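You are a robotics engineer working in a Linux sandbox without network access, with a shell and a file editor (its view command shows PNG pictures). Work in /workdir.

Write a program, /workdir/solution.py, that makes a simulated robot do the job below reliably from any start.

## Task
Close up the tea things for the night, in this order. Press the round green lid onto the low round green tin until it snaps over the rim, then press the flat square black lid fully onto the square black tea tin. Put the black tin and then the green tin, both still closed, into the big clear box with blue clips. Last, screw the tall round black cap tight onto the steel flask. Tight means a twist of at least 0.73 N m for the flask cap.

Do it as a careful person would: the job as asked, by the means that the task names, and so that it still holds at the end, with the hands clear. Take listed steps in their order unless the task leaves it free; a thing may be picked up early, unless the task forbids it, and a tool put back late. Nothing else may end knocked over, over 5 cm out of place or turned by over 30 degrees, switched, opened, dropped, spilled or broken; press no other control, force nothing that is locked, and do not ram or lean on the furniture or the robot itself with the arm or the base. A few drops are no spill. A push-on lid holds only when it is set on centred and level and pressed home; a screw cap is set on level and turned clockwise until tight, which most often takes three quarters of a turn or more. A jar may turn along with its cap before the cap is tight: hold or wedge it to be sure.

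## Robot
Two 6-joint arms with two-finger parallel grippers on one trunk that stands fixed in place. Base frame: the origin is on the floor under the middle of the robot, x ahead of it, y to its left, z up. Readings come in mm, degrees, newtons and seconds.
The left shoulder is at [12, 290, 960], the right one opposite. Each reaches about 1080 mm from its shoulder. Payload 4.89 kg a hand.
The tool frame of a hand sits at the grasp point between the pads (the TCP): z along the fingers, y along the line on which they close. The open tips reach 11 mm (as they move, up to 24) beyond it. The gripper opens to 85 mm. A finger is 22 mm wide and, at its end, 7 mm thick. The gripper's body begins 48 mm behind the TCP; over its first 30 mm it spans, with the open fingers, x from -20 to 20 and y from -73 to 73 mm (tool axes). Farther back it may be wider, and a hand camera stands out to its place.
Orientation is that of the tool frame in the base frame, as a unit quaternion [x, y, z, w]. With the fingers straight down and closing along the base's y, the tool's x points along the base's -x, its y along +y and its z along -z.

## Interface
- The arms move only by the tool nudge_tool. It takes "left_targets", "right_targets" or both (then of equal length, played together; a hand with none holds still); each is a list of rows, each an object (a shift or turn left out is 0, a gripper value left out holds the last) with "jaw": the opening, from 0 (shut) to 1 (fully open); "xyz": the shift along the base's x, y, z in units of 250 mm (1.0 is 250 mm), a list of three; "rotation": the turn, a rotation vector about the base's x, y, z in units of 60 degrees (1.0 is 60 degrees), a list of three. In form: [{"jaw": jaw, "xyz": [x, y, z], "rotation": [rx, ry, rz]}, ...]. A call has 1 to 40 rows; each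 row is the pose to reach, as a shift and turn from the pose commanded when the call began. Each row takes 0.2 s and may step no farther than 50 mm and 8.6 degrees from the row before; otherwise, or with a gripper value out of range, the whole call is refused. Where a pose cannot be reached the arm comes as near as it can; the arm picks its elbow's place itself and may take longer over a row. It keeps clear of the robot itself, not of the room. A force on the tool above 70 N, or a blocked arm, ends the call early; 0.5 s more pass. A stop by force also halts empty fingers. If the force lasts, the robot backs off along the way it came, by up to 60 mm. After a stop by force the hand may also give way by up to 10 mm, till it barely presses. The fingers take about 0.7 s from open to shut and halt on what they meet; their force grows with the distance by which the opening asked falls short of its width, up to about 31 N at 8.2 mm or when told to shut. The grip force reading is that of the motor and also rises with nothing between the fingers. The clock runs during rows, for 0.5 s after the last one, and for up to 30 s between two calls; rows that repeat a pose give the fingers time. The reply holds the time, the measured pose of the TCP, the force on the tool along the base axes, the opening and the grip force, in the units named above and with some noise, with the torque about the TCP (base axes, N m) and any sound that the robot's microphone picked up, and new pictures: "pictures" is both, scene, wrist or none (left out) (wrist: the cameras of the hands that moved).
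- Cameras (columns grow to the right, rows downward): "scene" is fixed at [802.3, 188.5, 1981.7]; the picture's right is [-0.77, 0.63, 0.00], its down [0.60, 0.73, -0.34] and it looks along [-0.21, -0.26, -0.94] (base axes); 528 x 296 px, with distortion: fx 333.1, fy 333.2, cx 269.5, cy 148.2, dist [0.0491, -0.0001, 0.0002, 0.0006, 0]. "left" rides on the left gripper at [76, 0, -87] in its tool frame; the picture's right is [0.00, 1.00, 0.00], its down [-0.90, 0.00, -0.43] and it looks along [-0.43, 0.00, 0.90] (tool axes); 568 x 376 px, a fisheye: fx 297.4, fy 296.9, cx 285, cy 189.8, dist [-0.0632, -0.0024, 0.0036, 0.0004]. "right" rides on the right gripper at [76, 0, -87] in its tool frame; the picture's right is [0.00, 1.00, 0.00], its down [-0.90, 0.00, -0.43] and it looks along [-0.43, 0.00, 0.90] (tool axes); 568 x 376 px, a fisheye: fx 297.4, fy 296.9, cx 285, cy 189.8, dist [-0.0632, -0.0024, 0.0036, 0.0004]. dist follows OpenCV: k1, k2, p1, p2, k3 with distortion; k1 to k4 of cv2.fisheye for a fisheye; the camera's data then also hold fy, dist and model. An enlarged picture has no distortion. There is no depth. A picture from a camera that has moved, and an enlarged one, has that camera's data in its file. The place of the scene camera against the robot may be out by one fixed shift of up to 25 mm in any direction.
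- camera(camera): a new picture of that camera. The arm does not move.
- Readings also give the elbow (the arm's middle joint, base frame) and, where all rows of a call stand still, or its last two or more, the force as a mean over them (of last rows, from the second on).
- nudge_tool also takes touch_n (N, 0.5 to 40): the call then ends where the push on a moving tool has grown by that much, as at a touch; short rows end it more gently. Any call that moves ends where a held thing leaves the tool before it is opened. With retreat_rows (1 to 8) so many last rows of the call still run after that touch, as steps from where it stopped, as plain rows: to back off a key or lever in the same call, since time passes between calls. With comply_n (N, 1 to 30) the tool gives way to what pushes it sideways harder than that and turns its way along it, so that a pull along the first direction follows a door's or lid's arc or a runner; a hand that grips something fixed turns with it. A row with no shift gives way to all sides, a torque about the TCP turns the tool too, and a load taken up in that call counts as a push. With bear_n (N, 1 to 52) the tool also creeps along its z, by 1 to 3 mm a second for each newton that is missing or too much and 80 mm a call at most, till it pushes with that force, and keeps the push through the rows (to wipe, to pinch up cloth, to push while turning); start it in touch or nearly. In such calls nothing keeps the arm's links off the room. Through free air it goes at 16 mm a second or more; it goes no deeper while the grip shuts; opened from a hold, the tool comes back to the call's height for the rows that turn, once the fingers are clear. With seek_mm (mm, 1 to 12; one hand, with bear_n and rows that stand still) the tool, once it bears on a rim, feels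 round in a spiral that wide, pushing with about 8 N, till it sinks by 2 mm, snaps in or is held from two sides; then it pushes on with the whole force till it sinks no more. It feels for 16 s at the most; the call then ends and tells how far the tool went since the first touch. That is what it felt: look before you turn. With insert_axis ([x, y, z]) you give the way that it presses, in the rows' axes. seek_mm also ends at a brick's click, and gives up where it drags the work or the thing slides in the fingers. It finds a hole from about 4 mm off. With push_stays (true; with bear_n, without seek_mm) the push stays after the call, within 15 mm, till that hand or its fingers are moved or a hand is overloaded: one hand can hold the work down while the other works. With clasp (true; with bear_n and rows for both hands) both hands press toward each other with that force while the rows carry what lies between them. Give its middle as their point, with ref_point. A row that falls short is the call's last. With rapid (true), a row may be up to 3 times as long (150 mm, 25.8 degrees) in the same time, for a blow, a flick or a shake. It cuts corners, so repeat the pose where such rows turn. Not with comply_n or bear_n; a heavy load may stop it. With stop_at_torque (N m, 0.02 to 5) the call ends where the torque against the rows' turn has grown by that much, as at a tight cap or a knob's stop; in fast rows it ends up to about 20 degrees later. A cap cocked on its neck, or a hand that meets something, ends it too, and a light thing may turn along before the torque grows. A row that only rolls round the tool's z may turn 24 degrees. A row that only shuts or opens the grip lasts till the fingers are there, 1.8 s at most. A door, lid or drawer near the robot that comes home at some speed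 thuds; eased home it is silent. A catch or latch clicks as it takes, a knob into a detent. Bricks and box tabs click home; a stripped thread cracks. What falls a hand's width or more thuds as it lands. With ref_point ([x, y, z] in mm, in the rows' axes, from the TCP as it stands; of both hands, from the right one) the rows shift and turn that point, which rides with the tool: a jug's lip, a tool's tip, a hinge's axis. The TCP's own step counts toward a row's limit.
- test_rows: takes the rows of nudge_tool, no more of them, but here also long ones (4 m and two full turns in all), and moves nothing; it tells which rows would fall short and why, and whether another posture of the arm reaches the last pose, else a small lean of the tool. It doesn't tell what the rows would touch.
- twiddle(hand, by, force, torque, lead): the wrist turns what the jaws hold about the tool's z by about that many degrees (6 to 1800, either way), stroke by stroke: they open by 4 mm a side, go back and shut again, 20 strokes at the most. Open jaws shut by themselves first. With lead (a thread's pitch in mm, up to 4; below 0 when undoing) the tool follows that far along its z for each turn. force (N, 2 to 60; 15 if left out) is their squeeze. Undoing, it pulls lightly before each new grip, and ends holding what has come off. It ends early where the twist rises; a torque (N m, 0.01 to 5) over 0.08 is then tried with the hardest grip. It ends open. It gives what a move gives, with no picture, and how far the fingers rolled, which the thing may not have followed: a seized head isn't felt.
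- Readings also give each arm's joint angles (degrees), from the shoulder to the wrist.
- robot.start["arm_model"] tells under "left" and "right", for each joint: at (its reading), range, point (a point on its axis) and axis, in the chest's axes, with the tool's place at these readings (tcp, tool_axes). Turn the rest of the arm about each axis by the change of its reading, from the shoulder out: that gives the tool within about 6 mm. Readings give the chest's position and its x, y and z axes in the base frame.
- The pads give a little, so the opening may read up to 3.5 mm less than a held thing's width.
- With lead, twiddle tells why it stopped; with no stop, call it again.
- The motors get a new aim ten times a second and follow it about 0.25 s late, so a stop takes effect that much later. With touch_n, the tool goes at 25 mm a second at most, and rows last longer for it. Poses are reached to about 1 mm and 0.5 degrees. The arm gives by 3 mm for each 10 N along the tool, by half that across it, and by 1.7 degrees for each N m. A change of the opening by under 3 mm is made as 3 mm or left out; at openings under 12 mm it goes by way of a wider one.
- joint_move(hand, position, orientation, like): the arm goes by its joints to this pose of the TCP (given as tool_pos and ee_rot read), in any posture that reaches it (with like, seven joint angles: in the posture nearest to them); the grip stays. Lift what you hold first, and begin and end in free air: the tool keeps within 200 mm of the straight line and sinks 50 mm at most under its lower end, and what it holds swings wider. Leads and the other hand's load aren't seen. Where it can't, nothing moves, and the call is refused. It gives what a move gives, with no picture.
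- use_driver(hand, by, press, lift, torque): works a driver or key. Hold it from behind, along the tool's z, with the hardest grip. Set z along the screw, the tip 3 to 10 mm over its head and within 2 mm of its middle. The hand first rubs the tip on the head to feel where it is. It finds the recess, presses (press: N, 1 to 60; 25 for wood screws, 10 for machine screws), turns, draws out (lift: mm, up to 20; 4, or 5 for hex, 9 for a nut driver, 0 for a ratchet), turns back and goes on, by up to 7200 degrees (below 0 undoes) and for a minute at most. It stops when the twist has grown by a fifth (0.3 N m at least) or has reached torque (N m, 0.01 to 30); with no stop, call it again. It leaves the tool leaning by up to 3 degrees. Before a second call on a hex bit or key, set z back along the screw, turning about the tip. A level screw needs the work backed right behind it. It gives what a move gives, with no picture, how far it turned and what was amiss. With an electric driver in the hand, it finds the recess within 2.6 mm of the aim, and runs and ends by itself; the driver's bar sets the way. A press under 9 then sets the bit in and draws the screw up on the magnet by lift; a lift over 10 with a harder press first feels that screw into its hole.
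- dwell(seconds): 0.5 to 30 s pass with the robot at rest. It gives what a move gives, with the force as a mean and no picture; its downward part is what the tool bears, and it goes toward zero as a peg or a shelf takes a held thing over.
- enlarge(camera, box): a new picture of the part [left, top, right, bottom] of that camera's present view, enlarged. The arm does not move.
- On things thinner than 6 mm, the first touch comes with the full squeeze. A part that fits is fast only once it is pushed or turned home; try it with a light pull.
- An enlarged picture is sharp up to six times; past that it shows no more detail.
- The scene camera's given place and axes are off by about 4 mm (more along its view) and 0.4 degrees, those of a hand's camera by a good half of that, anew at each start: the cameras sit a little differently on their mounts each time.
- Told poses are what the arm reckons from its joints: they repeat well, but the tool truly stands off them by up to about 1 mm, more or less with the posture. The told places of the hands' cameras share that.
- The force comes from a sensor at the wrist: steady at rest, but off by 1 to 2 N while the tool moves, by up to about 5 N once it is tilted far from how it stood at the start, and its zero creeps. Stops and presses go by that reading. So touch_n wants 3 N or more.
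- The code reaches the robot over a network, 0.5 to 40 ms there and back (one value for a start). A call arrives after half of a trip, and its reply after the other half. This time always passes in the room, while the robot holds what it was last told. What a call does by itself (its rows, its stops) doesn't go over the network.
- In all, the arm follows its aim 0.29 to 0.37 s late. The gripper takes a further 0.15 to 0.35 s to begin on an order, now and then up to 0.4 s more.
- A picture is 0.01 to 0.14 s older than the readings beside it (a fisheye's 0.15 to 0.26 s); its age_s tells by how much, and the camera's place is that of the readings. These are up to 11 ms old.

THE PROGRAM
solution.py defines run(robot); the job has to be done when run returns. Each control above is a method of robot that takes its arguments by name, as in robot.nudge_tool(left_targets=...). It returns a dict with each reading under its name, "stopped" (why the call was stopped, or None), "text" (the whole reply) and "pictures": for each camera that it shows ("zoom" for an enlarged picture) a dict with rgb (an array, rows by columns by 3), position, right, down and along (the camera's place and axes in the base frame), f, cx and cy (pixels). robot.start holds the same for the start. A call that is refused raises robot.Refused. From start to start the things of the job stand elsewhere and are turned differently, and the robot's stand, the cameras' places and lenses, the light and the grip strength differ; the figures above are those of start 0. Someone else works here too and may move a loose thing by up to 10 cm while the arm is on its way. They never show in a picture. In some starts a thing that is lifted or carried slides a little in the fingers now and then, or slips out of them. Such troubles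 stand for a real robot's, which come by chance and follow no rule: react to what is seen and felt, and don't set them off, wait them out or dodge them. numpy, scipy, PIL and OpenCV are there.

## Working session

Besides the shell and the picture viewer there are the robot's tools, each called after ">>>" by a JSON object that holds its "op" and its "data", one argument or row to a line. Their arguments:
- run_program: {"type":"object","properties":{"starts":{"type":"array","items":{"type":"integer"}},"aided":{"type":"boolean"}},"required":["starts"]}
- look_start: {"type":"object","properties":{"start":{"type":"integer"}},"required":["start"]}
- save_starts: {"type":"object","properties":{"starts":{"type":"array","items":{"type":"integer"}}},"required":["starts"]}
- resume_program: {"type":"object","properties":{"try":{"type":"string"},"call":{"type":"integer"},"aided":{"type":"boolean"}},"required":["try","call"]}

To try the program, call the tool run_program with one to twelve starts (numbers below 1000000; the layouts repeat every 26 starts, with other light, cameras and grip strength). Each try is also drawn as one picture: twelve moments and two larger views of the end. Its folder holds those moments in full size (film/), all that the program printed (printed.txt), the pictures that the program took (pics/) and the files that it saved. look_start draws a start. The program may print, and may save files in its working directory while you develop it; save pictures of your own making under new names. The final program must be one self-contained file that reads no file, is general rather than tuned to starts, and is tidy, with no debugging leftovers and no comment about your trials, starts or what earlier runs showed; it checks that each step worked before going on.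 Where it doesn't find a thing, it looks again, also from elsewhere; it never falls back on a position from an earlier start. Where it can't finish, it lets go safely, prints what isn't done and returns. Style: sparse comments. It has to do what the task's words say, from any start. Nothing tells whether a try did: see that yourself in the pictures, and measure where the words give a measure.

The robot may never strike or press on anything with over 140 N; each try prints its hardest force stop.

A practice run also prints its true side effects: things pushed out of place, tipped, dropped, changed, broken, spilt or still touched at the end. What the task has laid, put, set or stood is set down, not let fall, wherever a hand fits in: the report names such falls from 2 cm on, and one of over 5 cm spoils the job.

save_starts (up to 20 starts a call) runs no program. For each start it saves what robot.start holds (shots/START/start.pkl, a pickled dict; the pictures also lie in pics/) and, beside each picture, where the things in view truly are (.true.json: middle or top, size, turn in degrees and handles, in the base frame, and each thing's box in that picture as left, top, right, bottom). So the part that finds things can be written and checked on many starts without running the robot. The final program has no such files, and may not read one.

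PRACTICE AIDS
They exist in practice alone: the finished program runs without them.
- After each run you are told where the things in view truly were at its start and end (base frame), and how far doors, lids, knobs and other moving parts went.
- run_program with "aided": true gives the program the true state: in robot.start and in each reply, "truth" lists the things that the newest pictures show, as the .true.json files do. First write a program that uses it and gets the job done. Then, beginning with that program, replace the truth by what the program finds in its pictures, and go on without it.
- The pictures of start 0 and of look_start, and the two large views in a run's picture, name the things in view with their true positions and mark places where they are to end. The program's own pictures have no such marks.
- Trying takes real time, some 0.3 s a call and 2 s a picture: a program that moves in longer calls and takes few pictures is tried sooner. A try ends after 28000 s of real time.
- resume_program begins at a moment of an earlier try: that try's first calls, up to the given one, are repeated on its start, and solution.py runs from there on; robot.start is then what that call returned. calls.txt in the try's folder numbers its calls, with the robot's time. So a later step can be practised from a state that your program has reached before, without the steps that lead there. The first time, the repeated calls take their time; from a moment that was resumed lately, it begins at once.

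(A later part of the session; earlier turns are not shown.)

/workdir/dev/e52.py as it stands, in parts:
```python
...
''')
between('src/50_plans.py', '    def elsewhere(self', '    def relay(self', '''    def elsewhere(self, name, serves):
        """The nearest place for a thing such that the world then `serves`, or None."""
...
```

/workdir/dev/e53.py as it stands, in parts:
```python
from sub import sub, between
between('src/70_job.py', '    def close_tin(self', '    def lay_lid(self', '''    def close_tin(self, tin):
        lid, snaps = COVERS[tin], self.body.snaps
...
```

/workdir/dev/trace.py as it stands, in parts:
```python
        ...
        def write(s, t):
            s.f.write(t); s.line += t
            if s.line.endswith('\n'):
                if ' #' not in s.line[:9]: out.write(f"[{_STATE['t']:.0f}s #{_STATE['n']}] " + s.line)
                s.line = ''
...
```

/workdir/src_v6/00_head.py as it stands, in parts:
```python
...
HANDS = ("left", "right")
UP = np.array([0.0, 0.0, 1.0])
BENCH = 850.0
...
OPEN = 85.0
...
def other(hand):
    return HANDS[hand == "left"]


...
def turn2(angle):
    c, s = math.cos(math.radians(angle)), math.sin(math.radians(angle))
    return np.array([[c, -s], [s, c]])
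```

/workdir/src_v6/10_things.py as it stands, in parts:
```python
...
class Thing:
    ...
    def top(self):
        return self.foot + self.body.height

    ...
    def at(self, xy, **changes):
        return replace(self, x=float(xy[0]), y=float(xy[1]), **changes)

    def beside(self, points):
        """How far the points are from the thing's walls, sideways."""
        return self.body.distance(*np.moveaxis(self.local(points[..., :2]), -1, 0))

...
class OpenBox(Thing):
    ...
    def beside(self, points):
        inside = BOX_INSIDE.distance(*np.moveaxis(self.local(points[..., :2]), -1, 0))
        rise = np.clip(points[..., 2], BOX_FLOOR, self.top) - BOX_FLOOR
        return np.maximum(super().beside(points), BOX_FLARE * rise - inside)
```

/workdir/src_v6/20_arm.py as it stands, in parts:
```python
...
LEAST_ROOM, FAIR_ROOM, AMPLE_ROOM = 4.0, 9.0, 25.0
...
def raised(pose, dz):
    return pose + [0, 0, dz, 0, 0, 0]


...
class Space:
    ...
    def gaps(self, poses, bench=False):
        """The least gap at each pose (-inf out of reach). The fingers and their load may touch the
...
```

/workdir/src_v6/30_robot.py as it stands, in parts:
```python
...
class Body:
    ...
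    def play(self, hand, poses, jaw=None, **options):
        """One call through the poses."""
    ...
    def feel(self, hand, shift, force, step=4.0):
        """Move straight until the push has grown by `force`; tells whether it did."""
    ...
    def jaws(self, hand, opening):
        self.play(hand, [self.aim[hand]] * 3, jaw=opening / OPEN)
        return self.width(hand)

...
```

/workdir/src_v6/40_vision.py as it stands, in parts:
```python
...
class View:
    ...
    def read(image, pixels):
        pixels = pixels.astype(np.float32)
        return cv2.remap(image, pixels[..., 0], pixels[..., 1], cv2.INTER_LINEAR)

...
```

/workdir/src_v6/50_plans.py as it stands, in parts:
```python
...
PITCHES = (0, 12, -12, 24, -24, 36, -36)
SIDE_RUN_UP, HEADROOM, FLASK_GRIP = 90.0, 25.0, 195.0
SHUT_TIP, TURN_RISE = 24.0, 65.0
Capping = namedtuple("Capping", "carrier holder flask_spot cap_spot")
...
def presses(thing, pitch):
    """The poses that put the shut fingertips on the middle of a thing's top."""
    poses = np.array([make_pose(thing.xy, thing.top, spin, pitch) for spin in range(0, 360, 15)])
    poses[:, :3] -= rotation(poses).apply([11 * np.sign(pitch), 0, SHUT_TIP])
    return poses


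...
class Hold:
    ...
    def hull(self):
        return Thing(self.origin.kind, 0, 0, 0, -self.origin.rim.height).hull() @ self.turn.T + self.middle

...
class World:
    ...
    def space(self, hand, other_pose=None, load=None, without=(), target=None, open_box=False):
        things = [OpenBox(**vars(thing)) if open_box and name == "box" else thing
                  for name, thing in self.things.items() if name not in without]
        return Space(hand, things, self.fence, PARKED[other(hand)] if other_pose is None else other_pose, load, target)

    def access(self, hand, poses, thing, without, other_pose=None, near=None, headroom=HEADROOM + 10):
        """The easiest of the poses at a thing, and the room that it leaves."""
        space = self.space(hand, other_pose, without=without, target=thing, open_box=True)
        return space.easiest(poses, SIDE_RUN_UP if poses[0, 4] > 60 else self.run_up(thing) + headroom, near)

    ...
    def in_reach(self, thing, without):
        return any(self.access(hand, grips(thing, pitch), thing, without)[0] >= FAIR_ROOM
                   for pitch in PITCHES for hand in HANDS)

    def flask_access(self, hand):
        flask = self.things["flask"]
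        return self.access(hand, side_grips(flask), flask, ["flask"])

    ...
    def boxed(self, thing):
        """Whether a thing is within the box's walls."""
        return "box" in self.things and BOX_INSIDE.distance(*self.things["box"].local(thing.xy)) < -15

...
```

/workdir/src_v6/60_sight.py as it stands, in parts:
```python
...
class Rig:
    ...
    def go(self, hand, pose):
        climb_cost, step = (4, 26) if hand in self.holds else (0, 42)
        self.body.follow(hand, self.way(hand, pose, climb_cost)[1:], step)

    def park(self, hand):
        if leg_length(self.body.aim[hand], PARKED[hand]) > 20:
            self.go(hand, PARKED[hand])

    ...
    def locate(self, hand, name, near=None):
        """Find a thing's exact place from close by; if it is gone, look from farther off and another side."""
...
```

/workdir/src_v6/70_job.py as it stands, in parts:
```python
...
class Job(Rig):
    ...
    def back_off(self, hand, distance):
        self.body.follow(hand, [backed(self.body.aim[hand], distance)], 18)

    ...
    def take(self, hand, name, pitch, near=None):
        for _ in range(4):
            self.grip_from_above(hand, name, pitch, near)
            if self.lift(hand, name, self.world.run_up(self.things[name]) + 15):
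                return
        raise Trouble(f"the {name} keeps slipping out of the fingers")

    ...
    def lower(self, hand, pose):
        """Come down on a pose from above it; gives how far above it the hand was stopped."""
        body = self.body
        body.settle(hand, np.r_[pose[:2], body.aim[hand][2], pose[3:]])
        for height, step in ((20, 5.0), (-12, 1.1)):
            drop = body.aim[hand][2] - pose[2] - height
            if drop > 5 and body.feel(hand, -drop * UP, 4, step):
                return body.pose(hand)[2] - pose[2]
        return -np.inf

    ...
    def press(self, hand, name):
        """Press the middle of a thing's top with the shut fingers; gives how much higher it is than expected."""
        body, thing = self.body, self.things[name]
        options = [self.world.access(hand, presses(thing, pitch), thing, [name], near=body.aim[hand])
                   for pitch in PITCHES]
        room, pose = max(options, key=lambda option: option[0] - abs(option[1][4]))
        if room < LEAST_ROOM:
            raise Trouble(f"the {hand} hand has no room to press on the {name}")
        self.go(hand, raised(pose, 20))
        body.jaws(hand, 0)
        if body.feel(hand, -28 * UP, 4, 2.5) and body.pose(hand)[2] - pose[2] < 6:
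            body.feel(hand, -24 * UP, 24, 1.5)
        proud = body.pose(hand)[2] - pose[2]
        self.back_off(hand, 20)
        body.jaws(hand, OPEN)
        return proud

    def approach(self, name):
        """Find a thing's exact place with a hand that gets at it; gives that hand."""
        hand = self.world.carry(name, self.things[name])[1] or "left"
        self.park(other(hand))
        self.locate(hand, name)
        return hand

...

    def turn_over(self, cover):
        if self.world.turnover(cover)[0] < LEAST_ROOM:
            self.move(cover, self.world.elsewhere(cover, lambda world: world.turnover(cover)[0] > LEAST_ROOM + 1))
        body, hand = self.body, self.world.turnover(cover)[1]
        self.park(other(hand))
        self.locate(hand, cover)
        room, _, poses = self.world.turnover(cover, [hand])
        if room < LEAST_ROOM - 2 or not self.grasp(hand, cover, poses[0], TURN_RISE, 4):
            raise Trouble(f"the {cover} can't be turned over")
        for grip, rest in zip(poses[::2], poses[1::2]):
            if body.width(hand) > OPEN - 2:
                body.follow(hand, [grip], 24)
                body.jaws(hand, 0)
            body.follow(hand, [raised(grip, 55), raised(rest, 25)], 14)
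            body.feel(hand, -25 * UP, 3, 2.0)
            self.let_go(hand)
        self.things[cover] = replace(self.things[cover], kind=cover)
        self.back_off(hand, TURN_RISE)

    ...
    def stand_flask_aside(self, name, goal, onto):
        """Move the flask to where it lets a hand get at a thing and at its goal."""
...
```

View /workdir/pics/o204.png

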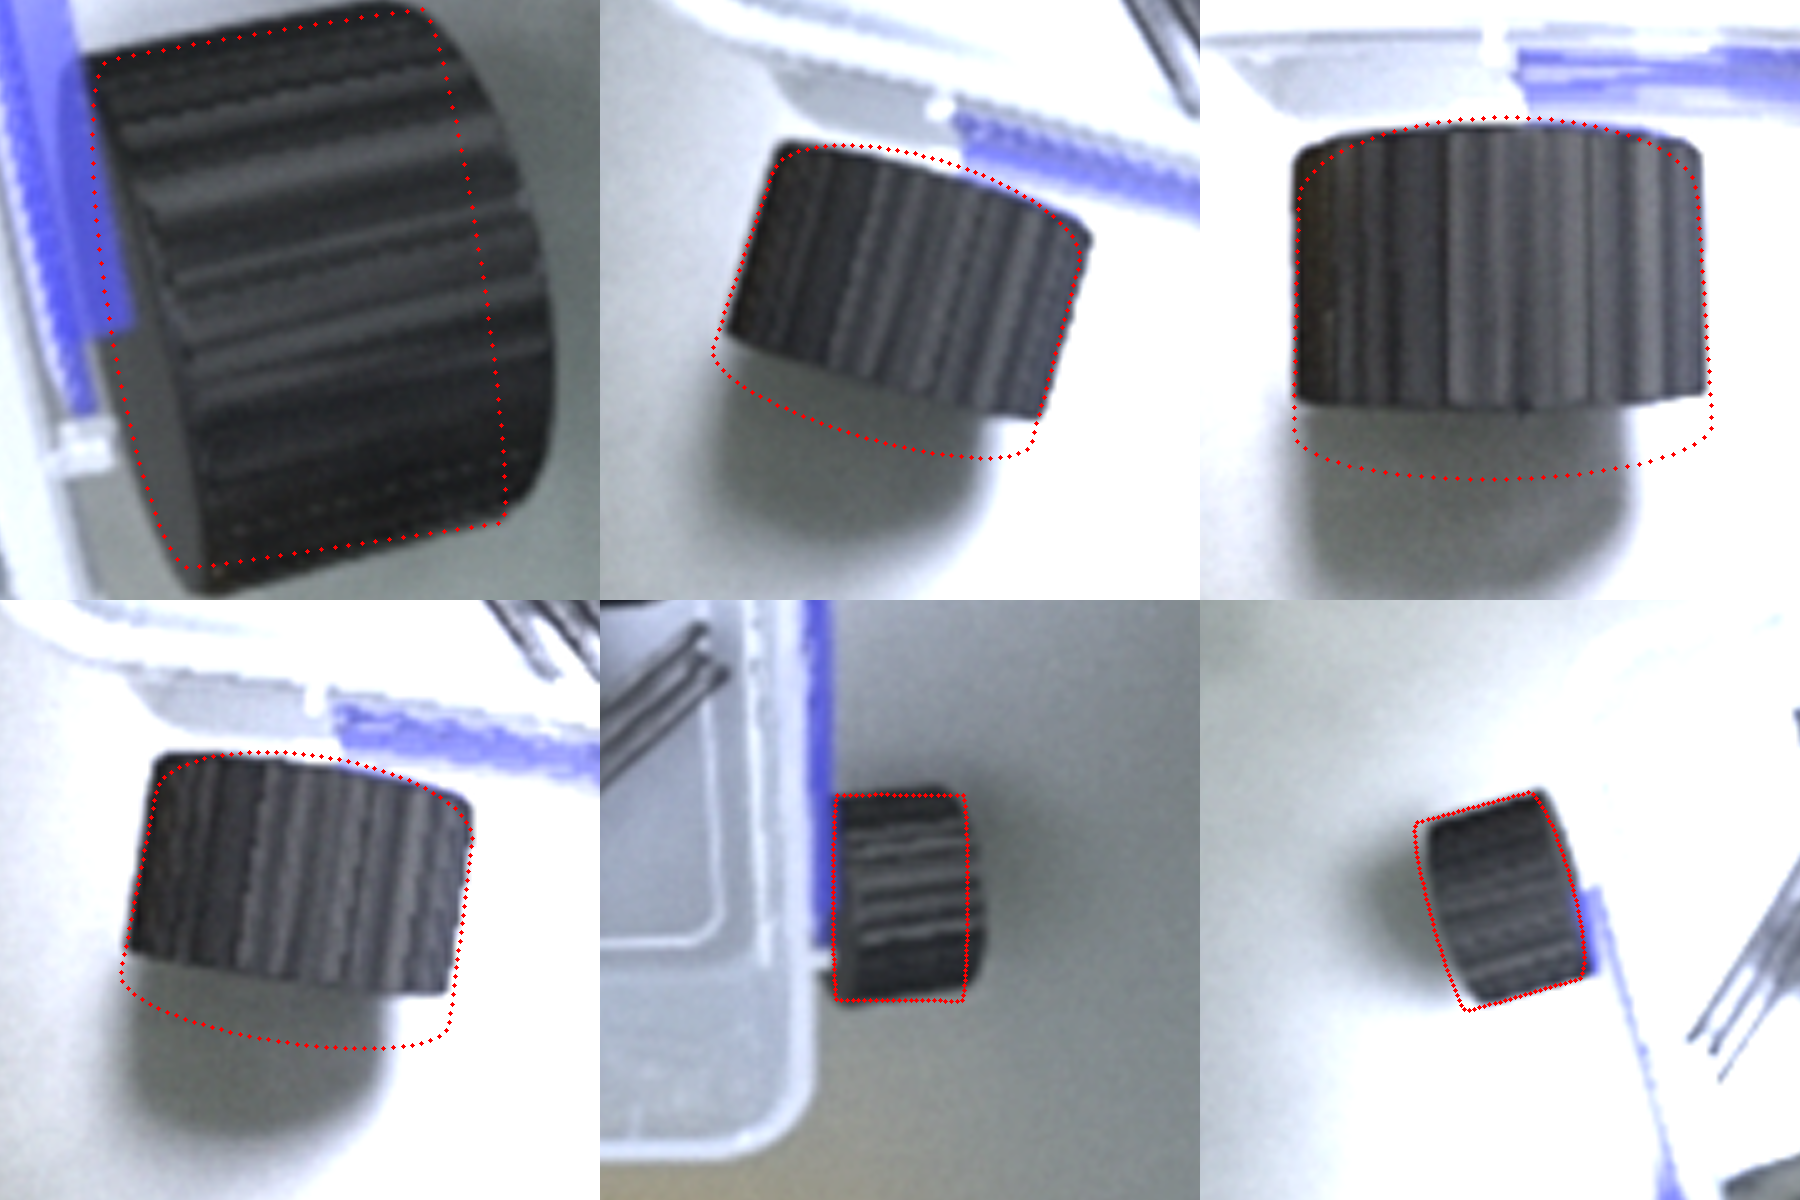

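```bash
cd /workdir && python - <<'E'
def sub(path, old, new):
    t=open(path).read(); assert t.count(old)==1,(path,old,t.count(old)); open(path,'w').write(t.replace(old,new))
sub('src/50_plans.py','''    def flask_access(self, hand):
''','''    def pressing(self, name, thing, hands, near=None):
        """The best (room, hand, pose) for pressing on a thing."""
        options = [(room, hand, pose) for hand in hands for pitch in PITCHES
                   for room, pose in [self.access(hand, presses(thing, pitch), thing, [name], near=near)]]
        return max(options, key=lambda option: (option[0] >= LEAST_ROOM, option[0] - abs(option[2][4])))

    def leeway(self, name, points):
        """How far the points are from the walls of a thing's neighbours."""
        return min(self.things[neighbour].beside(points).min() for neighbour in self.things.keys() - {name})

    def hemmed_in(self, name):
        thing = self.things[name]
        return not self.boxed(thing) and (self.leeway(name, thing.hull()) < 8 or not self.in_reach(thing, [name]))

    def way_out(self, name):
        """The (room, hand, pose, shift) for dragging a thing away from its neighbours."""
        thing, shifts = self.things[name], [DRAG * turn2(angle)[:, 0] for angle in range(0, 360, 15)]
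        shifts = [shift for shift in shifts if thing.x + shift[0] > min(thing.x, self.front - 30)]
        shifts.sort(key=lambda shift: -self.leeway(name, thing.xy + np.outer([0.3, 1], shift)))
        touched = thing.at(thing.xy + shifts[0] / DRAG * max(26 - self.leeway(name, thing.xy), 0))
        room, hand, pose = self.pressing(name, touched, HANDS)
        rooms = self.space(hand, without=[name]).gaps(pose + np.c_[shifts, np.zeros((len(shifts), 4))])[:8]
        best = np.argmax(rooms >= LEAST_ROOM)
        return min(room, rooms[best]), hand, pose, shifts[best]

    def flask_access(self, hand):
''')
sub('src/50_plans.py','SHUT_TIP, TURN_RISE = 24.0, 65.0','SHUT_TIP, TURN_RISE, DRAG = 24.0, 65.0, 65.0')
sub('src/70_job.py','''        body, thing = self.body, self.things[name]
        options = [self.world.access(hand, presses(thing, pitch), thing, [name], near=body.aim[hand])
                   for pitch in PITCHES]
        room, pose = max(options, key=lambda option: option[0] - abs(option[1][4]))
''','''        body = self.body
        room, _, pose = self.world.pressing(name, self.things[name], [hand], body.aim[hand])
''')
sub('src/70_job.py','''        for _ in range(4):
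            if cover not in self.handled or cover not in self.things:
                return
            hand = self.approach(cover)
''','''        for _ in range(8):
            if cover not in self.handled or cover not in self.things:
                return
            if self.world.hemmed_in(cover):
                self.draw_out(cover)
                continue
            hand = self.approach(cover)
''')
sub('src/70_job.py','''    def turn_over(self, cover):
''','''    def draw_out(self, cover):
        """Drag a cover that lies or leans against something into the open, by the fingertips on its top."""
        body, thing = self.body, self.things[cover]
        room, hand, pose, shift = self.world.way_out(cover)
        if room < LEAST_ROOM:
            self.stand_flask_aside(cover, thing, None)
            return
        self.park(other(hand))
        above = raised(pose, BENCH + 100 - thing.top)
        self.go(hand, above)
        body.jaws(hand, 0)
        if body.feel(hand, -100 * UP, 4, 2.5):
            body.play(hand, body.aim[hand] + np.linspace(0, np.r_[shift, 0, 0, 0, 0], 36), bear_n=4)
        self.back_off(hand, above[2] - body.aim[hand][2])
        body.jaws(hand, OPEN)
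        self.things[cover] = thing.at(thing.xy + shift)
        self.locate(hand, cover)

    def turn_over(self, cover):
''')
E
tail -30 dev/trace.py; cat src/00_head.py
```

```text
Rig.recognise = _traced_rec
_init = Job.__init__
def _traced_init(self, robot):
    _init(self, robot); _STATE['job'] = self
Job.__init__ = _traced_init
_tighten = Job.tighten
def _traced_tighten(self, *a):
    _STATE['all'] = True
    try: return _tighten(self, *a)
    finally: _STATE['all'] = False
Job.tighten = _traced_tighten
ATTEMPTS = 3
_run = run
def run(robot):
    import sys
    out = sys.stdout
    class Tee:
        def __init__(s): s.f = open('trace.txt', 'w'); s.line = ''
        def write(s, t):
            s.f.write(t); s.line += t
            if s.line.endswith('\n'):
                if ' #' not in s.line[:9]: out.write(f"[{_STATE['t']:.0f}s #{_STATE['n']}] " + s.line)
                s.line = ''
        def flush(s): s.f.flush(); out.flush()
    sys.stdout = Tee()
    try: _run(robot)
    finally:
        print(f'cpu {_time.process_time():.0f}s pictures {len(_LOG)}')
        sys.stdout.flush(); sys.stdout = out
        _pickle.dump(_LOG, open('log.pkl', 'wb'))
"""Close the two tea tins, put them into the clip box, and screw the cap onto the flask."""
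import copy
import math
from collections import namedtuple
from dataclasses import dataclass, replace
from itertools import product

import cv2
import numpy as np
from scipy.ndimage import gaussian_filter1d
from scipy.optimize import least_squares
from scipy.spatial import ConvexHull
from scipy.spatial.transform import Rotation

HANDS = ("left", "right")
UP = np.array([0.0, 0.0, 1.0])
BENCH = 850.0
BOX_FLOOR = BENCH + 3.7
OPEN = 85.0
RNG = np.random.default_rng(0)


class Trouble(Exception):
    """A step did not go as planned."""


def other(hand):
    return HANDS[hand == "left"]


def wrap(angle, period=360.0):
    return (angle + period / 2) % period - period / 2


def turn2(angle):
    c, s = math.cos(math.radians(angle)), math.sin(math.radians(angle))
    return np.array([[c, -s], [s, c]])
```

```bash
cd /workdir && cat build.sh devbuild.sh && wc -l src/*.py && diff -u src_v6/50_plans.py src/50_plans.py; diff -u src_v6/70_job.py src/70_job.py
```

```text
#!/bin/bash
cd /workdir; cat src/[0-9]*.py > solution.py
#!/bin/bash
cd /workdir; cat src/[0-9]*.py dev/trace.py > solution.py; python -m py_compile solution.py
   37 src/00_head.py
  129 src/10_things.py
  230 src/20_arm.py
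   87 src/30_robot.py
  277 src/40_vision.py
  314 src/50_plans.py
  203 src/60_sight.py
  505 src/70_job.py
 1782 total
--- src_v6/50_plans.py	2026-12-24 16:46:39.650321882 +0000
+++ src/50_plans.py	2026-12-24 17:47:06.352456950 +0000
@@ -5,7 +5,7 @@
 PARKED = {hand: make_pose((np.array([300, 560, 0]) * mirror(hand))[:2], 1250) for hand in HANDS}
 PITCHES = (0, 12, -12, 24, -24, 36, -36)
 SIDE_RUN_UP, HEADROOM, FLASK_GRIP = 90.0, 25.0, 195.0
-SHUT_TIP, TURN_RISE = 24.0, 65.0
+SHUT_TIP, TURN_RISE, DRAG = 24.0, 65.0, 65.0
 Capping = namedtuple("Capping", "carrier holder flask_spot cap_spot")
 
 
@@ -151,6 +151,31 @@
         return any(self.access(hand, grips(thing, pitch), thing, without)[0] >= FAIR_ROOM
                    for pitch in PITCHES for hand in HANDS)
 
+    def pressing(self, name, thing, hands, near=None):
+        """The best (room, hand, pose) for pressing on a thing."""
+        options = [(room, hand, pose) for hand in hands for pitch in PITCHES
+                   for room, pose in [self.access(hand, presses(thing, pitch), thing, [name], near=near)]]
+        return max(options, key=lambda option: (option[0] >= LEAST_ROOM, option[0] - abs(option[2][4])))
+
+    def leeway(self, name, points):
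+        """How far the points are from the walls of a thing's neighbours."""
+        return min(self.things[neighbour].beside(points).min() for neighbour in self.things.keys() - {name})
+
+    def hemmed_in(self, name):
+        thing = self.things[name]
+        return not self.boxed(thing) and (self.leeway(name, thing.hull()) < 8 or not self.in_reach(thing, [name]))
+
+    def way_out(self, name):
+        """The (room, hand, pose, shift) for dragging a thing away from its neighbours."""
+        thing, shifts = self.things[name], [DRAG * turn2(angle)[:, 0] for angle in range(0, 360, 15)]
+        shifts = [shift for shift in shifts if thing.x + shift[0] > min(thing.x, self.front - 30)]
+        shifts.sort(key=lambda shift: -self.leeway(name, thing.xy + np.outer([0.3, 1], shift)))
+        touched = thing.at(thing.xy + shifts[0] / DRAG * max(26 - self.leeway(name, thing.xy), 0))
+        room, hand, pose = self.pressing(name, touched, HANDS)
+        rooms = self.space(hand, without=[name]).gaps(pose + np.c_[shifts, np.zeros((len(shifts), 4))])[:8]
+        best = np.argmax(rooms >= LEAST_ROOM)
+        return min(room, rooms[best]), hand, pose, shifts[best]
+
     def flask_access(self, hand):
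         flask = self.things["flask"]
         return self.access(hand, side_grips(flask), flask, ["flask"])
--- src_v6/70_job.py	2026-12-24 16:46:39.650301252 +0000
+++ src/70_job.py	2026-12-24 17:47:06.353396251 +0000
@@ -151,10 +151,8 @@
 
     def press(self, hand, name):
         """Press the middle of a thing's top with the shut fingers; gives how much higher it is than expected."""
-        body, thing = self.body, self.things[name]
-        options = [self.world.access(hand, presses(thing, pitch), thing, [name], near=body.aim[hand])
-                   for pitch in PITCHES]
-        room, pose = max(options, key=lambda option: option[0] - abs(option[1][4]))
+        body = self.body
+        room, _, pose = self.world.pressing(name, self.things[name], [hand], body.aim[hand])
         if room < LEAST_ROOM:
             raise Trouble(f"the {hand} hand has no room to press on the {name}")
         self.go(hand, raised(pose, 20))
@@ -177,15 +175,36 @@
 
     def right_way_up(self, cover):
         """A cover that has been handled may lie on its side, or upside down; then the fingertips sink into it."""
-        for _ in range(4):
+        for _ in range(8):
             if cover not in self.handled or cover not in self.things:
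                 return
+            if self.world.hemmed_in(cover):
+                self.draw_out(cover)
+                continue
             hand = self.approach(cover)
             if self.things[cover].kind == cover and self.press(hand, cover) > -6:
                 return
             self.turn_over(cover)
         raise Trouble(f"the {cover} does not come to lie the right way up")
 
+    def draw_out(self, cover):
+        """Drag a cover that lies or leans against something into the open, by the fingertips on its top."""
+        body, thing = self.body, self.things[cover]
+        room, hand, pose, shift = self.world.way_out(cover)
+        if room < LEAST_ROOM:
+            self.stand_flask_aside(cover, thing, None)
+            return
+        self.park(other(hand))
+        above = raised(pose, BENCH + 100 - thing.top)
+        self.go(hand, above)
+        body.jaws(hand, 0)
+        if body.feel(hand, -100 * UP, 4, 2.5):
+            body.play(hand, body.aim[hand] + np.linspace(0, np.r_[shift, 0, 0, 0, 0], 36), bear_n=4)
+        self.back_off(hand, above[2] - body.aim[hand][2])
+        body.jaws(hand, OPEN)
+        self.things[cover] = thing.at(thing.xy + shift)
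+        self.locate(hand, cover)
+
     def turn_over(self, cover):
         if self.world.turnover(cover)[0] < LEAST_ROOM:
             self.move(cover, self.world.elsewhere(cover, lambda world: world.turnover(cover)[0] > LEAST_ROOM + 1))
```

```bash
cd /workdir && cat src/70_job.py
```

```text
# ---------------------------------------------------------------- the job

TIGHT, TIGHT_ENOUGH = 0.95, 0.83
FLASK_BORNE = 2.8
ATTEMPTS = 5
PROBES = 1.3 * np.array([(0, 0), (-1, 0), (1, 0), (0, 1), (0, -1), (-1, 1), (1, -1), (1, 1), (-1, -1)])


class Job(Rig):

    def __init__(self, robot):
        super().__init__(robot)
        self.loose = {*COVERS, *COVERS.values(), "box"}
        self.flask_home, self.flask_hand, self.unsure = None, None, True

    # -- gripping and letting go

    def back_off(self, hand, distance):
        self.body.follow(hand, [backed(self.body.aim[hand], distance)], 18)

    def let_go(self, hand):
        self.holds.pop(hand, None)
        self.body.jaws(hand, OPEN)
        self.body.aim[hand] = self.body.pose(hand)

    def grasp(self, hand, name, grip, run_up, force):
        """From `run_up` away, move in on a thing and grip it; tells whether it is between the pads."""
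        body, thing, start = self.body, self.things[name], backed(grip, run_up)
        self.go(hand, start)
        body.settle(hand, start)
        body.feel(hand, (grip - start)[:3], force)
        short = np.linalg.norm(body.pose(hand)[:3] - grip[:3])
        if short < 2.5 and abs(body.jaws(hand, 0) - 2 * thing.body.half_y) < 3:
            return True
        self.let_go(hand)
        self.back_off(hand, run_up - short)
        return False

    def lift(self, hand, name, height):
        """Raise a gripped thing; tells whether it came along."""
        thing = self.things[name]
        self.holds[hand] = Hold(name, thing, self.body.pose(hand))
        self.handled.add(name)
        try:
            self.body.follow(hand, [raised(self.body.aim[hand], height)], 10)
        except Trouble:
            self.let_go(hand)
            self.back_off(hand, SIDE_RUN_UP if name == "flask" else 25)
            return False
        del self.things[name]
        return True

    def grip_from_above(self, hand, name, pitch, near=None):
        under = [n for n, t in self.things.items() if n != "box" and t.beside(self.things[name].xy) < 0]
        for _ in range(3):
            grip = self.access(hand, grips(self.things[name], pitch), self.things[name], under, near)
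            self.locate(hand, name, raised(grip, 70))
            thing = self.things[name]
            grip = self.access(hand, grips(thing, pitch), thing, under, self.body.aim[hand])
            if self.grasp(hand, name, grip, KINDS[thing.kind].depth + 12, 4):
                return
        raise Trouble(f"the {name} can't be gripped")

    def take(self, hand, name, pitch, near=None):
        for _ in range(4):
            self.grip_from_above(hand, name, pitch, near)
            if self.lift(hand, name, self.world.run_up(self.things[name]) + 15):
                return
        raise Trouble(f"the {name} keeps slipping out of the fingers")

    def hover(self, hand, goal, onto=None, near=None):
        """Bring the held thing over its goal; gives the pose that stands it there."""
        hold, run_up = self.holds[hand], self.world.run_up(goal)
        pose = self.access(hand, hold.placings(goal), goal, [onto], self.body.aim[hand] if near is None else near)
        self.go(hand, raised(pose, run_up))
        self.look(hand)
        pose = self.access(hand, hold.placings(goal), goal, [onto], pose)
        self.go(hand, raised(pose, run_up))
        return pose

    def lower(self, hand, pose):
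        """Come down on a pose from above it; gives how far above it the hand was stopped."""
        body = self.body
        body.settle(hand, np.r_[pose[:2], body.aim[hand][2], pose[3:]])
        for height, step in ((20, 5.0), (-12, 1.1)):
            drop = body.aim[hand][2] - pose[2] - height
            if drop > 5 and body.feel(hand, -drop * UP, 4, step):
                return body.pose(hand)[2] - pose[2]
        return -np.inf

    def leave(self, hand, foot=None):
        """Let go of the held thing where it stands, and draw back clear of it."""
        hold = self.holds[hand]
        thing = hold.thing(self.body.pose(hand))
        self.things[hold.name] = thing = thing if foot is None else replace(thing, foot=foot)
        self.let_go(hand)
        rise = KINDS[thing.kind].depth + max(self.world.run_up(thing) - thing.body.height, 0) + 20
        self.back_off(hand, SIDE_RUN_UP if hold.name == "flask" else rise)

    def set_down(self, hand, spot):
        if not -8 < self.lower(hand, self.hover(hand, spot)) < 20:
            self.back_off(hand, 25)
            raise Trouble(f"the {spot.kind} does not come to stand on the bench")
        self.leave(hand, BENCH)

    def fetch(self, name, goal, onto=None):
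        """Take a thing with the hand that can bring it to the goal. Where no grip serves both ends,
        set it down on the way first, or else stand the flask aside."""
        for _ in range(4):
            _, hand, pitch = self.world.carry(name, goal, onto)
            if hand is not None:
                self.park(other(hand))
                self.take(hand, name, pitch)
                return hand
            spot = self.world.relay(name, goal, onto)
            if spot is not None:
                self.move(name, spot)
            else:
                self.stand_flask_aside(name, goal, onto)
        raise Trouble(f"the {name} can't be brought to its place")

    def move(self, name, spot):
        if spot is None:
            raise Trouble(f"there is no better place for the {name}")
        self.set_down(self.fetch(name, spot), spot)

    def set_on(self, hand, vessel, above, near=None):
        """Bring the held cover down onto its vessel until it snaps or is at most `above` its seat.
        Where it catches on the rim, try a little to each side."""
        body, hold, snaps = self.body, self.holds[hand], self.body.snaps
        goal = seat(self.things[vessel], COVERS[vessel])
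        self.locate(hand, vessel, raised(self.access(hand, hold.placings(goal), goal, [vessel], near), 90))
        goal = seat(self.things[vessel], COVERS[vessel])
        pose = self.hover(hand, goal, vessel, near)
        for aside in PROBES:
            if any(aside):
                pose = min((unwound(hand, p) for p in hold.placings(goal)), key=lambda p: leg_length(p, pose))
                body.follow(hand, [raised(body.aim[hand], 4), np.r_[pose[:2], body.aim[hand][2] + 4, pose[3:]]], 10)
            proud = self.lower(hand, pose + np.r_[turn2(pose[3]) @ aside, 0, 0, 0, 0])
            if proud > above:
                self.look(hand)
                proud = hold.thing(body.pose(hand)).foot - goal.foot
            if body.snaps > snaps or -6 < proud <= above:
                return
            if proud < 0:
                break
        self.back_off(hand, 35)
        raise Trouble(f"the {COVERS[vessel]} does not go onto the {vessel}")

    def press(self, hand, name):
        """Press the middle of a thing's top with the shut fingers; gives how much higher it is than expected."""
        body = self.body
        room, _, pose = self.world.pressing(name, self.things[name], [hand], body.aim[hand])
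        if room < LEAST_ROOM:
            raise Trouble(f"the {hand} hand has no room to press on the {name}")
        self.go(hand, raised(pose, 20))
        body.jaws(hand, 0)
        if body.feel(hand, -28 * UP, 4, 2.5) and body.pose(hand)[2] - pose[2] < 6:
            body.feel(hand, -24 * UP, 24, 1.5)
        proud = body.pose(hand)[2] - pose[2]
        self.back_off(hand, 20)
        body.jaws(hand, OPEN)
        return proud

    def approach(self, name):
        """Find a thing's exact place with a hand that gets at it; gives that hand."""
        hand = self.world.carry(name, self.things[name])[1] or "left"
        self.park(other(hand))
        self.locate(hand, name)
        return hand

    # -- covers that have fallen

    def right_way_up(self, cover):
        """A cover that has been handled may lie on its side, or upside down; then the fingertips sink into it."""
        for _ in range(8):
            if cover not in self.handled or cover not in self.things:
                return
            if self.world.hemmed_in(cover):
                self.draw_out(cover)
                continue
            hand = self.approach(cover)
            if self.things[cover].kind == cover and self.press(hand, cover) > -6:
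                return
            self.turn_over(cover)
        raise Trouble(f"the {cover} does not come to lie the right way up")

    def draw_out(self, cover):
        """Drag a cover that lies or leans against something into the open, by the fingertips on its top."""
        body, thing = self.body, self.things[cover]
        room, hand, pose, shift = self.world.way_out(cover)
        if room < LEAST_ROOM:
            self.stand_flask_aside(cover, thing, None)
            return
        self.park(other(hand))
        above = raised(pose, BENCH + 100 - thing.top)
        self.go(hand, above)
        body.jaws(hand, 0)
        if body.feel(hand, -100 * UP, 4, 2.5):
            body.play(hand, body.aim[hand] + np.linspace(0, np.r_[shift, 0, 0, 0, 0], 36), bear_n=4)
        self.back_off(hand, above[2] - body.aim[hand][2])
        body.jaws(hand, OPEN)
        self.things[cover] = thing.at(thing.xy + shift)
        self.locate(hand, cover)

    def turn_over(self, cover):
        if self.world.turnover(cover)[0] < LEAST_ROOM:
            self.move(cover, self.world.elsewhere(cover, lambda world: world.turnover(cover)[0] > LEAST_ROOM + 1))
        body, hand = self.body, self.world.turnover(cover)[1]
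        self.park(other(hand))
        self.locate(hand, cover)
        room, _, poses = self.world.turnover(cover, [hand])
        if room < LEAST_ROOM - 2 or not self.grasp(hand, cover, poses[0], TURN_RISE, 4):
            raise Trouble(f"the {cover} can't be turned over")
        for grip, rest in zip(poses[::2], poses[1::2]):
            if body.width(hand) > OPEN - 2:
                body.follow(hand, [grip], 24)
                body.jaws(hand, 0)
            body.follow(hand, [raised(grip, 55), raised(rest, 25)], 14)
            body.feel(hand, -25 * UP, 3, 2.0)
            self.let_go(hand)
        self.things[cover] = replace(self.things[cover], kind=cover)
        self.back_off(hand, TURN_RISE)

    # -- the tins

    def close_tin(self, tin):
        lid, snaps = COVERS[tin], self.body.snaps
        for _ in range(3):
            self.right_way_up(lid)
            if lid in self.things:
                hand = self.lay_lid(tin)
                self.locate(hand, tin, raised(self.body.aim[hand], 40))
            else:
                hand = self.approach(tin)
            proud = self.press(hand, tin)
            if abs(proud) <= (6 if self.body.snaps > snaps else 3):
                self.loose.discard(lid)
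                return
            self.take_lid_off(tin, max(proud, 0))
        raise Trouble(f"the {lid} does not go home")

    def take_lid_off(self, tin, proud):
        """Lay a lid that sits crooked back on the bench, where it comes to lie level."""
        lid, self.things[tin] = COVERS[tin], replace(self.things[tin], kind=tin)
        home = seat(self.things[tin], lid)
        self.things[lid] = replace(home, foot=home.foot + proud)
        self.move(lid, self.world.elsewhere(lid, lambda world: world.carry(lid, home, tin)[0] >= 2 * FAIR_ROOM))

    def lay_lid(self, tin):
        """Set a tin's lid on it and push it down; gives the hand that did."""
        lid, snaps = COVERS[tin], self.body.snaps
        hand = self.fetch(lid, seat(self.things[tin], lid), tin)
        self.set_on(hand, tin, 5, self.body.aim[hand])
        if self.body.snaps == snaps:
            self.body.feel(hand, -10 * UP, 10, 1.2)
        self.leave(hand)
        self.things[tin] = closed(self.things[tin])
        del self.things[lid]
        return hand

    def stow_tin(self, tin):
        if self.floor is None:
            hand = min(HANDS, key=lambda h: np.linalg.norm(self.things["box"].xy - shoulder(h)))
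            self.park(other(hand))
            self.study_box(hand)
        place = self.world.box_spot(tin, self.floor)
        hand = self.fetch(tin, self.world.in_box(tin, place))
        goal = self.world.in_box(tin, place)
        pose = self.access(hand, self.holds[hand].placings(goal), goal, [], self.body.aim[hand])
        self.go(hand, raised(pose, self.world.run_up(goal) + HEADROOM))
        self.follow_box(self.look(hand, "box"))
        goal = self.world.in_box(tin, place)
        above = self.lower(hand, self.hover(hand, goal))
        if not -8 < above < 20:
            self.back_off(hand, self.world.run_up(goal) - max(above, -10))
            self.floor = None
            raise Trouble(f"the {tin} does not come to stand in the box")
        self.leave(hand)
        self.locate(hand, "box", self.body.aim[hand])
        self.locate(hand, tin, self.body.aim[hand])
        if not self.world.boxed(self.things[tin]):
            raise Trouble(f"the {tin} is not in the box")
        self.loose.discard(tin)

    # -- the flask

    def hold_flask(self, hand):
        self.park(other(hand))
        for _ in range(3):
            flask = self.things["flask"]
            grip = self.access(hand, side_grips(flask), flask, ["flask"])
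            self.locate(hand, "flask", raised(grip, 150))
            flask = self.things["flask"]
            grip = self.access(hand, side_grips(flask), flask, ["flask"])
            self.go(hand, backed(grip, SIDE_RUN_UP))
            seen, quality = refine([self.look(hand)], flask, (4, 2, 1.2))
            across = turn2(grip[3])[:, 1] @ (seen.xy - flask.xy)
            if quality > 0.4 and abs(across) < 3 and self.grasp(hand, "flask", grip, SIDE_RUN_UP, 3):
                self.flask_hand, self.flask_home = self.flask_hand or hand, self.flask_home or flask
                return
        raise Trouble("the flask can't be gripped")

    def carry_flask(self, hand, grip):
        """Carry the gripped flask just above the bench, in short legs, until the hand is over this grip
        or no longer bears its weight, and stand it. Tells whether it hung free all the way."""
        body = self.body
        empty = body.weight(hand)
        if not self.lift(hand, "flask", 18):
            return False
        legs = list(sampled(self.way(hand, np.r_[grip[:2], body.aim[hand][2], grip[3:]], 40), 22)[1:])
        while (hanging := body.weight(hand) - empty > FLASK_BORNE) and legs:
            body.follow(hand, [legs.pop(0)], 14)
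        if hanging and not body.feel(hand, -30 * UP, 4, 2.0):
            raise Trouble("the flask does not come to stand on the bench")
        if hanging:
            self.things["flask"] = replace(self.holds[hand].thing(body.pose(hand)), foot=BENCH)
            self.renew_grip(hand)
        else:
            self.leave(hand, BENCH)
        return hanging

    def renew_grip(self, hand):
        """Let the flask settle, and grip it again at the usual height."""
        self.let_go(hand)
        aim = self.body.aim[hand]
        self.body.follow(hand, [np.r_[aim[:2], BENCH + FLASK_GRIP, aim[3:]]], 10)
        if abs(self.body.jaws(hand, 0) - 2 * self.things["flask"].body.half_y) > 3:
            raise Trouble("the flask is not between the pads")

    def move_flask(self, hand, spot, choose_grip=None):
        """Bring the flask to a spot, and end up holding it there."""
        for _ in range(10):
            if self.body.width(hand) > OPEN - 2:
                self.hold_flask(hand)
            if np.linalg.norm(spot.xy - self.things["flask"].xy) < 10:
                return
            grip = choose_grip() if choose_grip else self.world.changed("flask", spot).flask_access(hand)[1]
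            if self.carry_flask(hand, grip):
                return
        raise Trouble("the flask keeps slipping in the fingers")

    def release_flask(self, hand):
        if self.body.width(hand) < OPEN - 2:
            self.let_go(hand)
            self.back_off(hand, SIDE_RUN_UP)

    def stand_flask_aside(self, name, goal, onto):
        """Move the flask to where it lets a hand get at a thing and at its goal."""
        hand = self.flask_hand or max(HANDS, key=lambda h: self.world.flask_access(h)[0])

        def serves(world):
            return (world.flask_access(hand)[0] >= FAIR_ROOM and world.in_reach(self.things[name], [name])
                    and world.in_reach(goal, [name, onto]))

        spot = None if serves(self.world) else self.world.elsewhere("flask", serves)
        if spot is None:
            raise Trouble(f"the {name} can't be brought to its place")
        self.move_flask(hand, spot)
        self.release_flask(hand)

    def cap_flask(self):
        self.right_way_up("cap")
        plan = self.world.capping([self.flask_hand] if self.flask_hand else HANDS)
        carrier, holder, turner = plan.carrier, plan.holder, other(plan.holder)
        if plan.cap_spot:
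            self.move("cap", plan.cap_spot)
        self.hold_flask(carrier)
        spot = self.world.capping([carrier], [holder]).flask_spot
        self.move_flask(carrier, spot)
        if carrier != holder:
            self.release_flask(carrier)
            self.hold_flask(holder)
        wound = make_pose(spot.xy, 0, stroke_limits(turner, spot.xy)[0])
        if "cap" in self.things:
            self.take(turner, "cap", 0, wound)
            self.set_on(turner, "flask", 8, wound)
        else:
            self.grip_from_above(turner, "flask", 0, wound)
        self.tighten(turner)
        self.back_off(turner, 45)
        self.park(turner)
        if carrier != holder:
            self.release_flask(holder)

    def tighten(self, hand):
        """Turn the gripped cap clockwise, stroke by stroke, until it is tight."""
        body = self.body
        axis = self.holds[hand].thing(body.pose(hand)).xy if hand in self.holds else body.pose(hand)[:2]
        high, low = stroke_limits(hand, axis)
        idle = body.readings[f"{hand}_moment"][2]

        def turn(angles, **options):
            at = body.aim[hand]
            poses = [np.r_[axis + turn2(-a) @ (at[:2] - axis), at[2], at[3] - a, at[4:]] for a in angles]
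            return body.play(hand, poses, **options)

        def make_room(angle):
            if body.aim[hand][3] - low < angle:
                self.let_go(hand)
                pose = make_pose(axis, grips(self.things["flask"], 0)[0, 2], high)
                body.follow(hand, [pose])
                body.settle(hand, pose)
                if abs(body.jaws(hand, 0) - 2 * KINDS["cap"].body.half_y) > 3:
                    raise Trouble("the cap is not between the pads")

        def binds():
            angles = np.arange(4, min(body.aim[hand][3] - low, 100), 4)
            return turn(angles, bear_n=5, stop_at_torque=0.25)["stopped"]

        if hand in self.holds:
            start = body.aim[hand][3]
            if binds():
                turn(np.arange(-4, body.aim[hand][3] - start - 12, -4))
                self.back_off(hand, 35)
                raise Trouble("the cap binds before it is down")
            del self.holds[hand]
            self.things["flask"] = closed(self.things["flask"])
            self.loose.discard("cap")
        for _ in range(10):
            make_room(25)
            if binds():
                break
        most, twists = 0.0, 0
        while most < TIGHT and twists < 26:
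            make_room(3)
            most, twists = max(most, turn([1.5, 3, 3])[f"{hand}_moment"][2] - idle), twists + 1
        self.let_go(hand)
        flask = self.things["flask"]  # once the cap has taken up its twist, the flask turns along
        self.things["flask"] = replace(flask, yaw=flask.yaw - 3 * max(twists - 4, 0))
        if most < TIGHT_ENOUGH:
            self.back_off(hand, 45)
            raise Trouble(f"the cap is only as tight as {most:.2f} N m")

    def put_flask_back(self):
        hand, home = self.flask_hand, replace(self.flask_home, kind=self.things["flask"].kind)

        def unturning_grip():
            spin = wrap(self.body.aim[hand][3] + home.yaw - self.things["flask"].yaw)
            return self.access(hand, self.world.grip_near(hand, home, spin)[None], home, ["flask"])

        if np.linalg.norm(home.xy - self.things["flask"].xy) > 15:
            if self.body.width(hand) < OPEN - 2:
                self.renew_grip(hand)
            self.move_flask(hand, home, unturning_grip)
        self.release_flask(hand)

    # -- the whole

    def make_safe(self):
        """Set down what is held, open the hands and bring them clear."""
        for hand in HANDS:
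            hold = self.holds.get(hand)
            if hold is not None and self.body.width(hand) > 60:
                if hold.name == "flask":
                    self.body.feel(hand, -100 * UP, 4, 2.5)
                    self.leave(hand, BENCH)
                else:
                    origin = replace(hold.origin, foot=BENCH)
                    spots = [origin] + self.world.changed(hold.name, origin).free_spots(hold.name, 45)[:40]
                    roomy = [self.world.access(hand, hold.placings(s), s, [])[0] >= LEAST_ROOM for s in spots]
                    self.set_down(hand, spots[np.argmax(roomy)])
            elif self.body.width(hand) < OPEN - 2:
                self.let_go(hand)
                self.back_off(hand, SIDE_RUN_UP if self.body.aim[hand][4] > 60 else 50)
        for hand in sorted(HANDS, key=lambda h: -self.body.aim[h][2]):
            self.park(hand)

    def perform(self, step, needed=None):
        """Do a step. After trouble, take stock and try again once the needed things are found."""
        for _ in range(ATTEMPTS):
            try:
                if self.unsure:
                    self.make_safe()
                    self.survey(sorted(self.loose), sorted(needed or self.loose))
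                    if self.world.fence is None:
                        self.world.mark_out()
                step()
                self.unsure = False
                return True
            except Trouble as trouble:
                print(f"Trouble: {trouble}.")
                self.unsure = True
        return False


def run(robot):
    job = Job(robot)
    steps = [("closing the green tin", lambda: job.close_tin("green tin")),
             ("closing the black tin", lambda: job.close_tin("black tin")),
             ("putting the black tin into the box", lambda: job.stow_tin("black tin")),
             ("putting the green tin into the box", lambda: job.stow_tin("green tin")),
             ("screwing the cap onto the flask", job.cap_flask)]
    while steps and job.perform(steps[0][1]):
        del steps[0]
    undone = [text for text, _ in steps]
    if job.flask_home and not job.perform(job.put_flask_back, ["flask"]):
        undone.append("putting the flask back")
    try:
        job.make_safe()
    except Trouble as trouble:
        print(f"The hands may not be clear: {trouble}.")
    print("Not done: " + ", ".join(undone) + "." if undone else "Done.")
```

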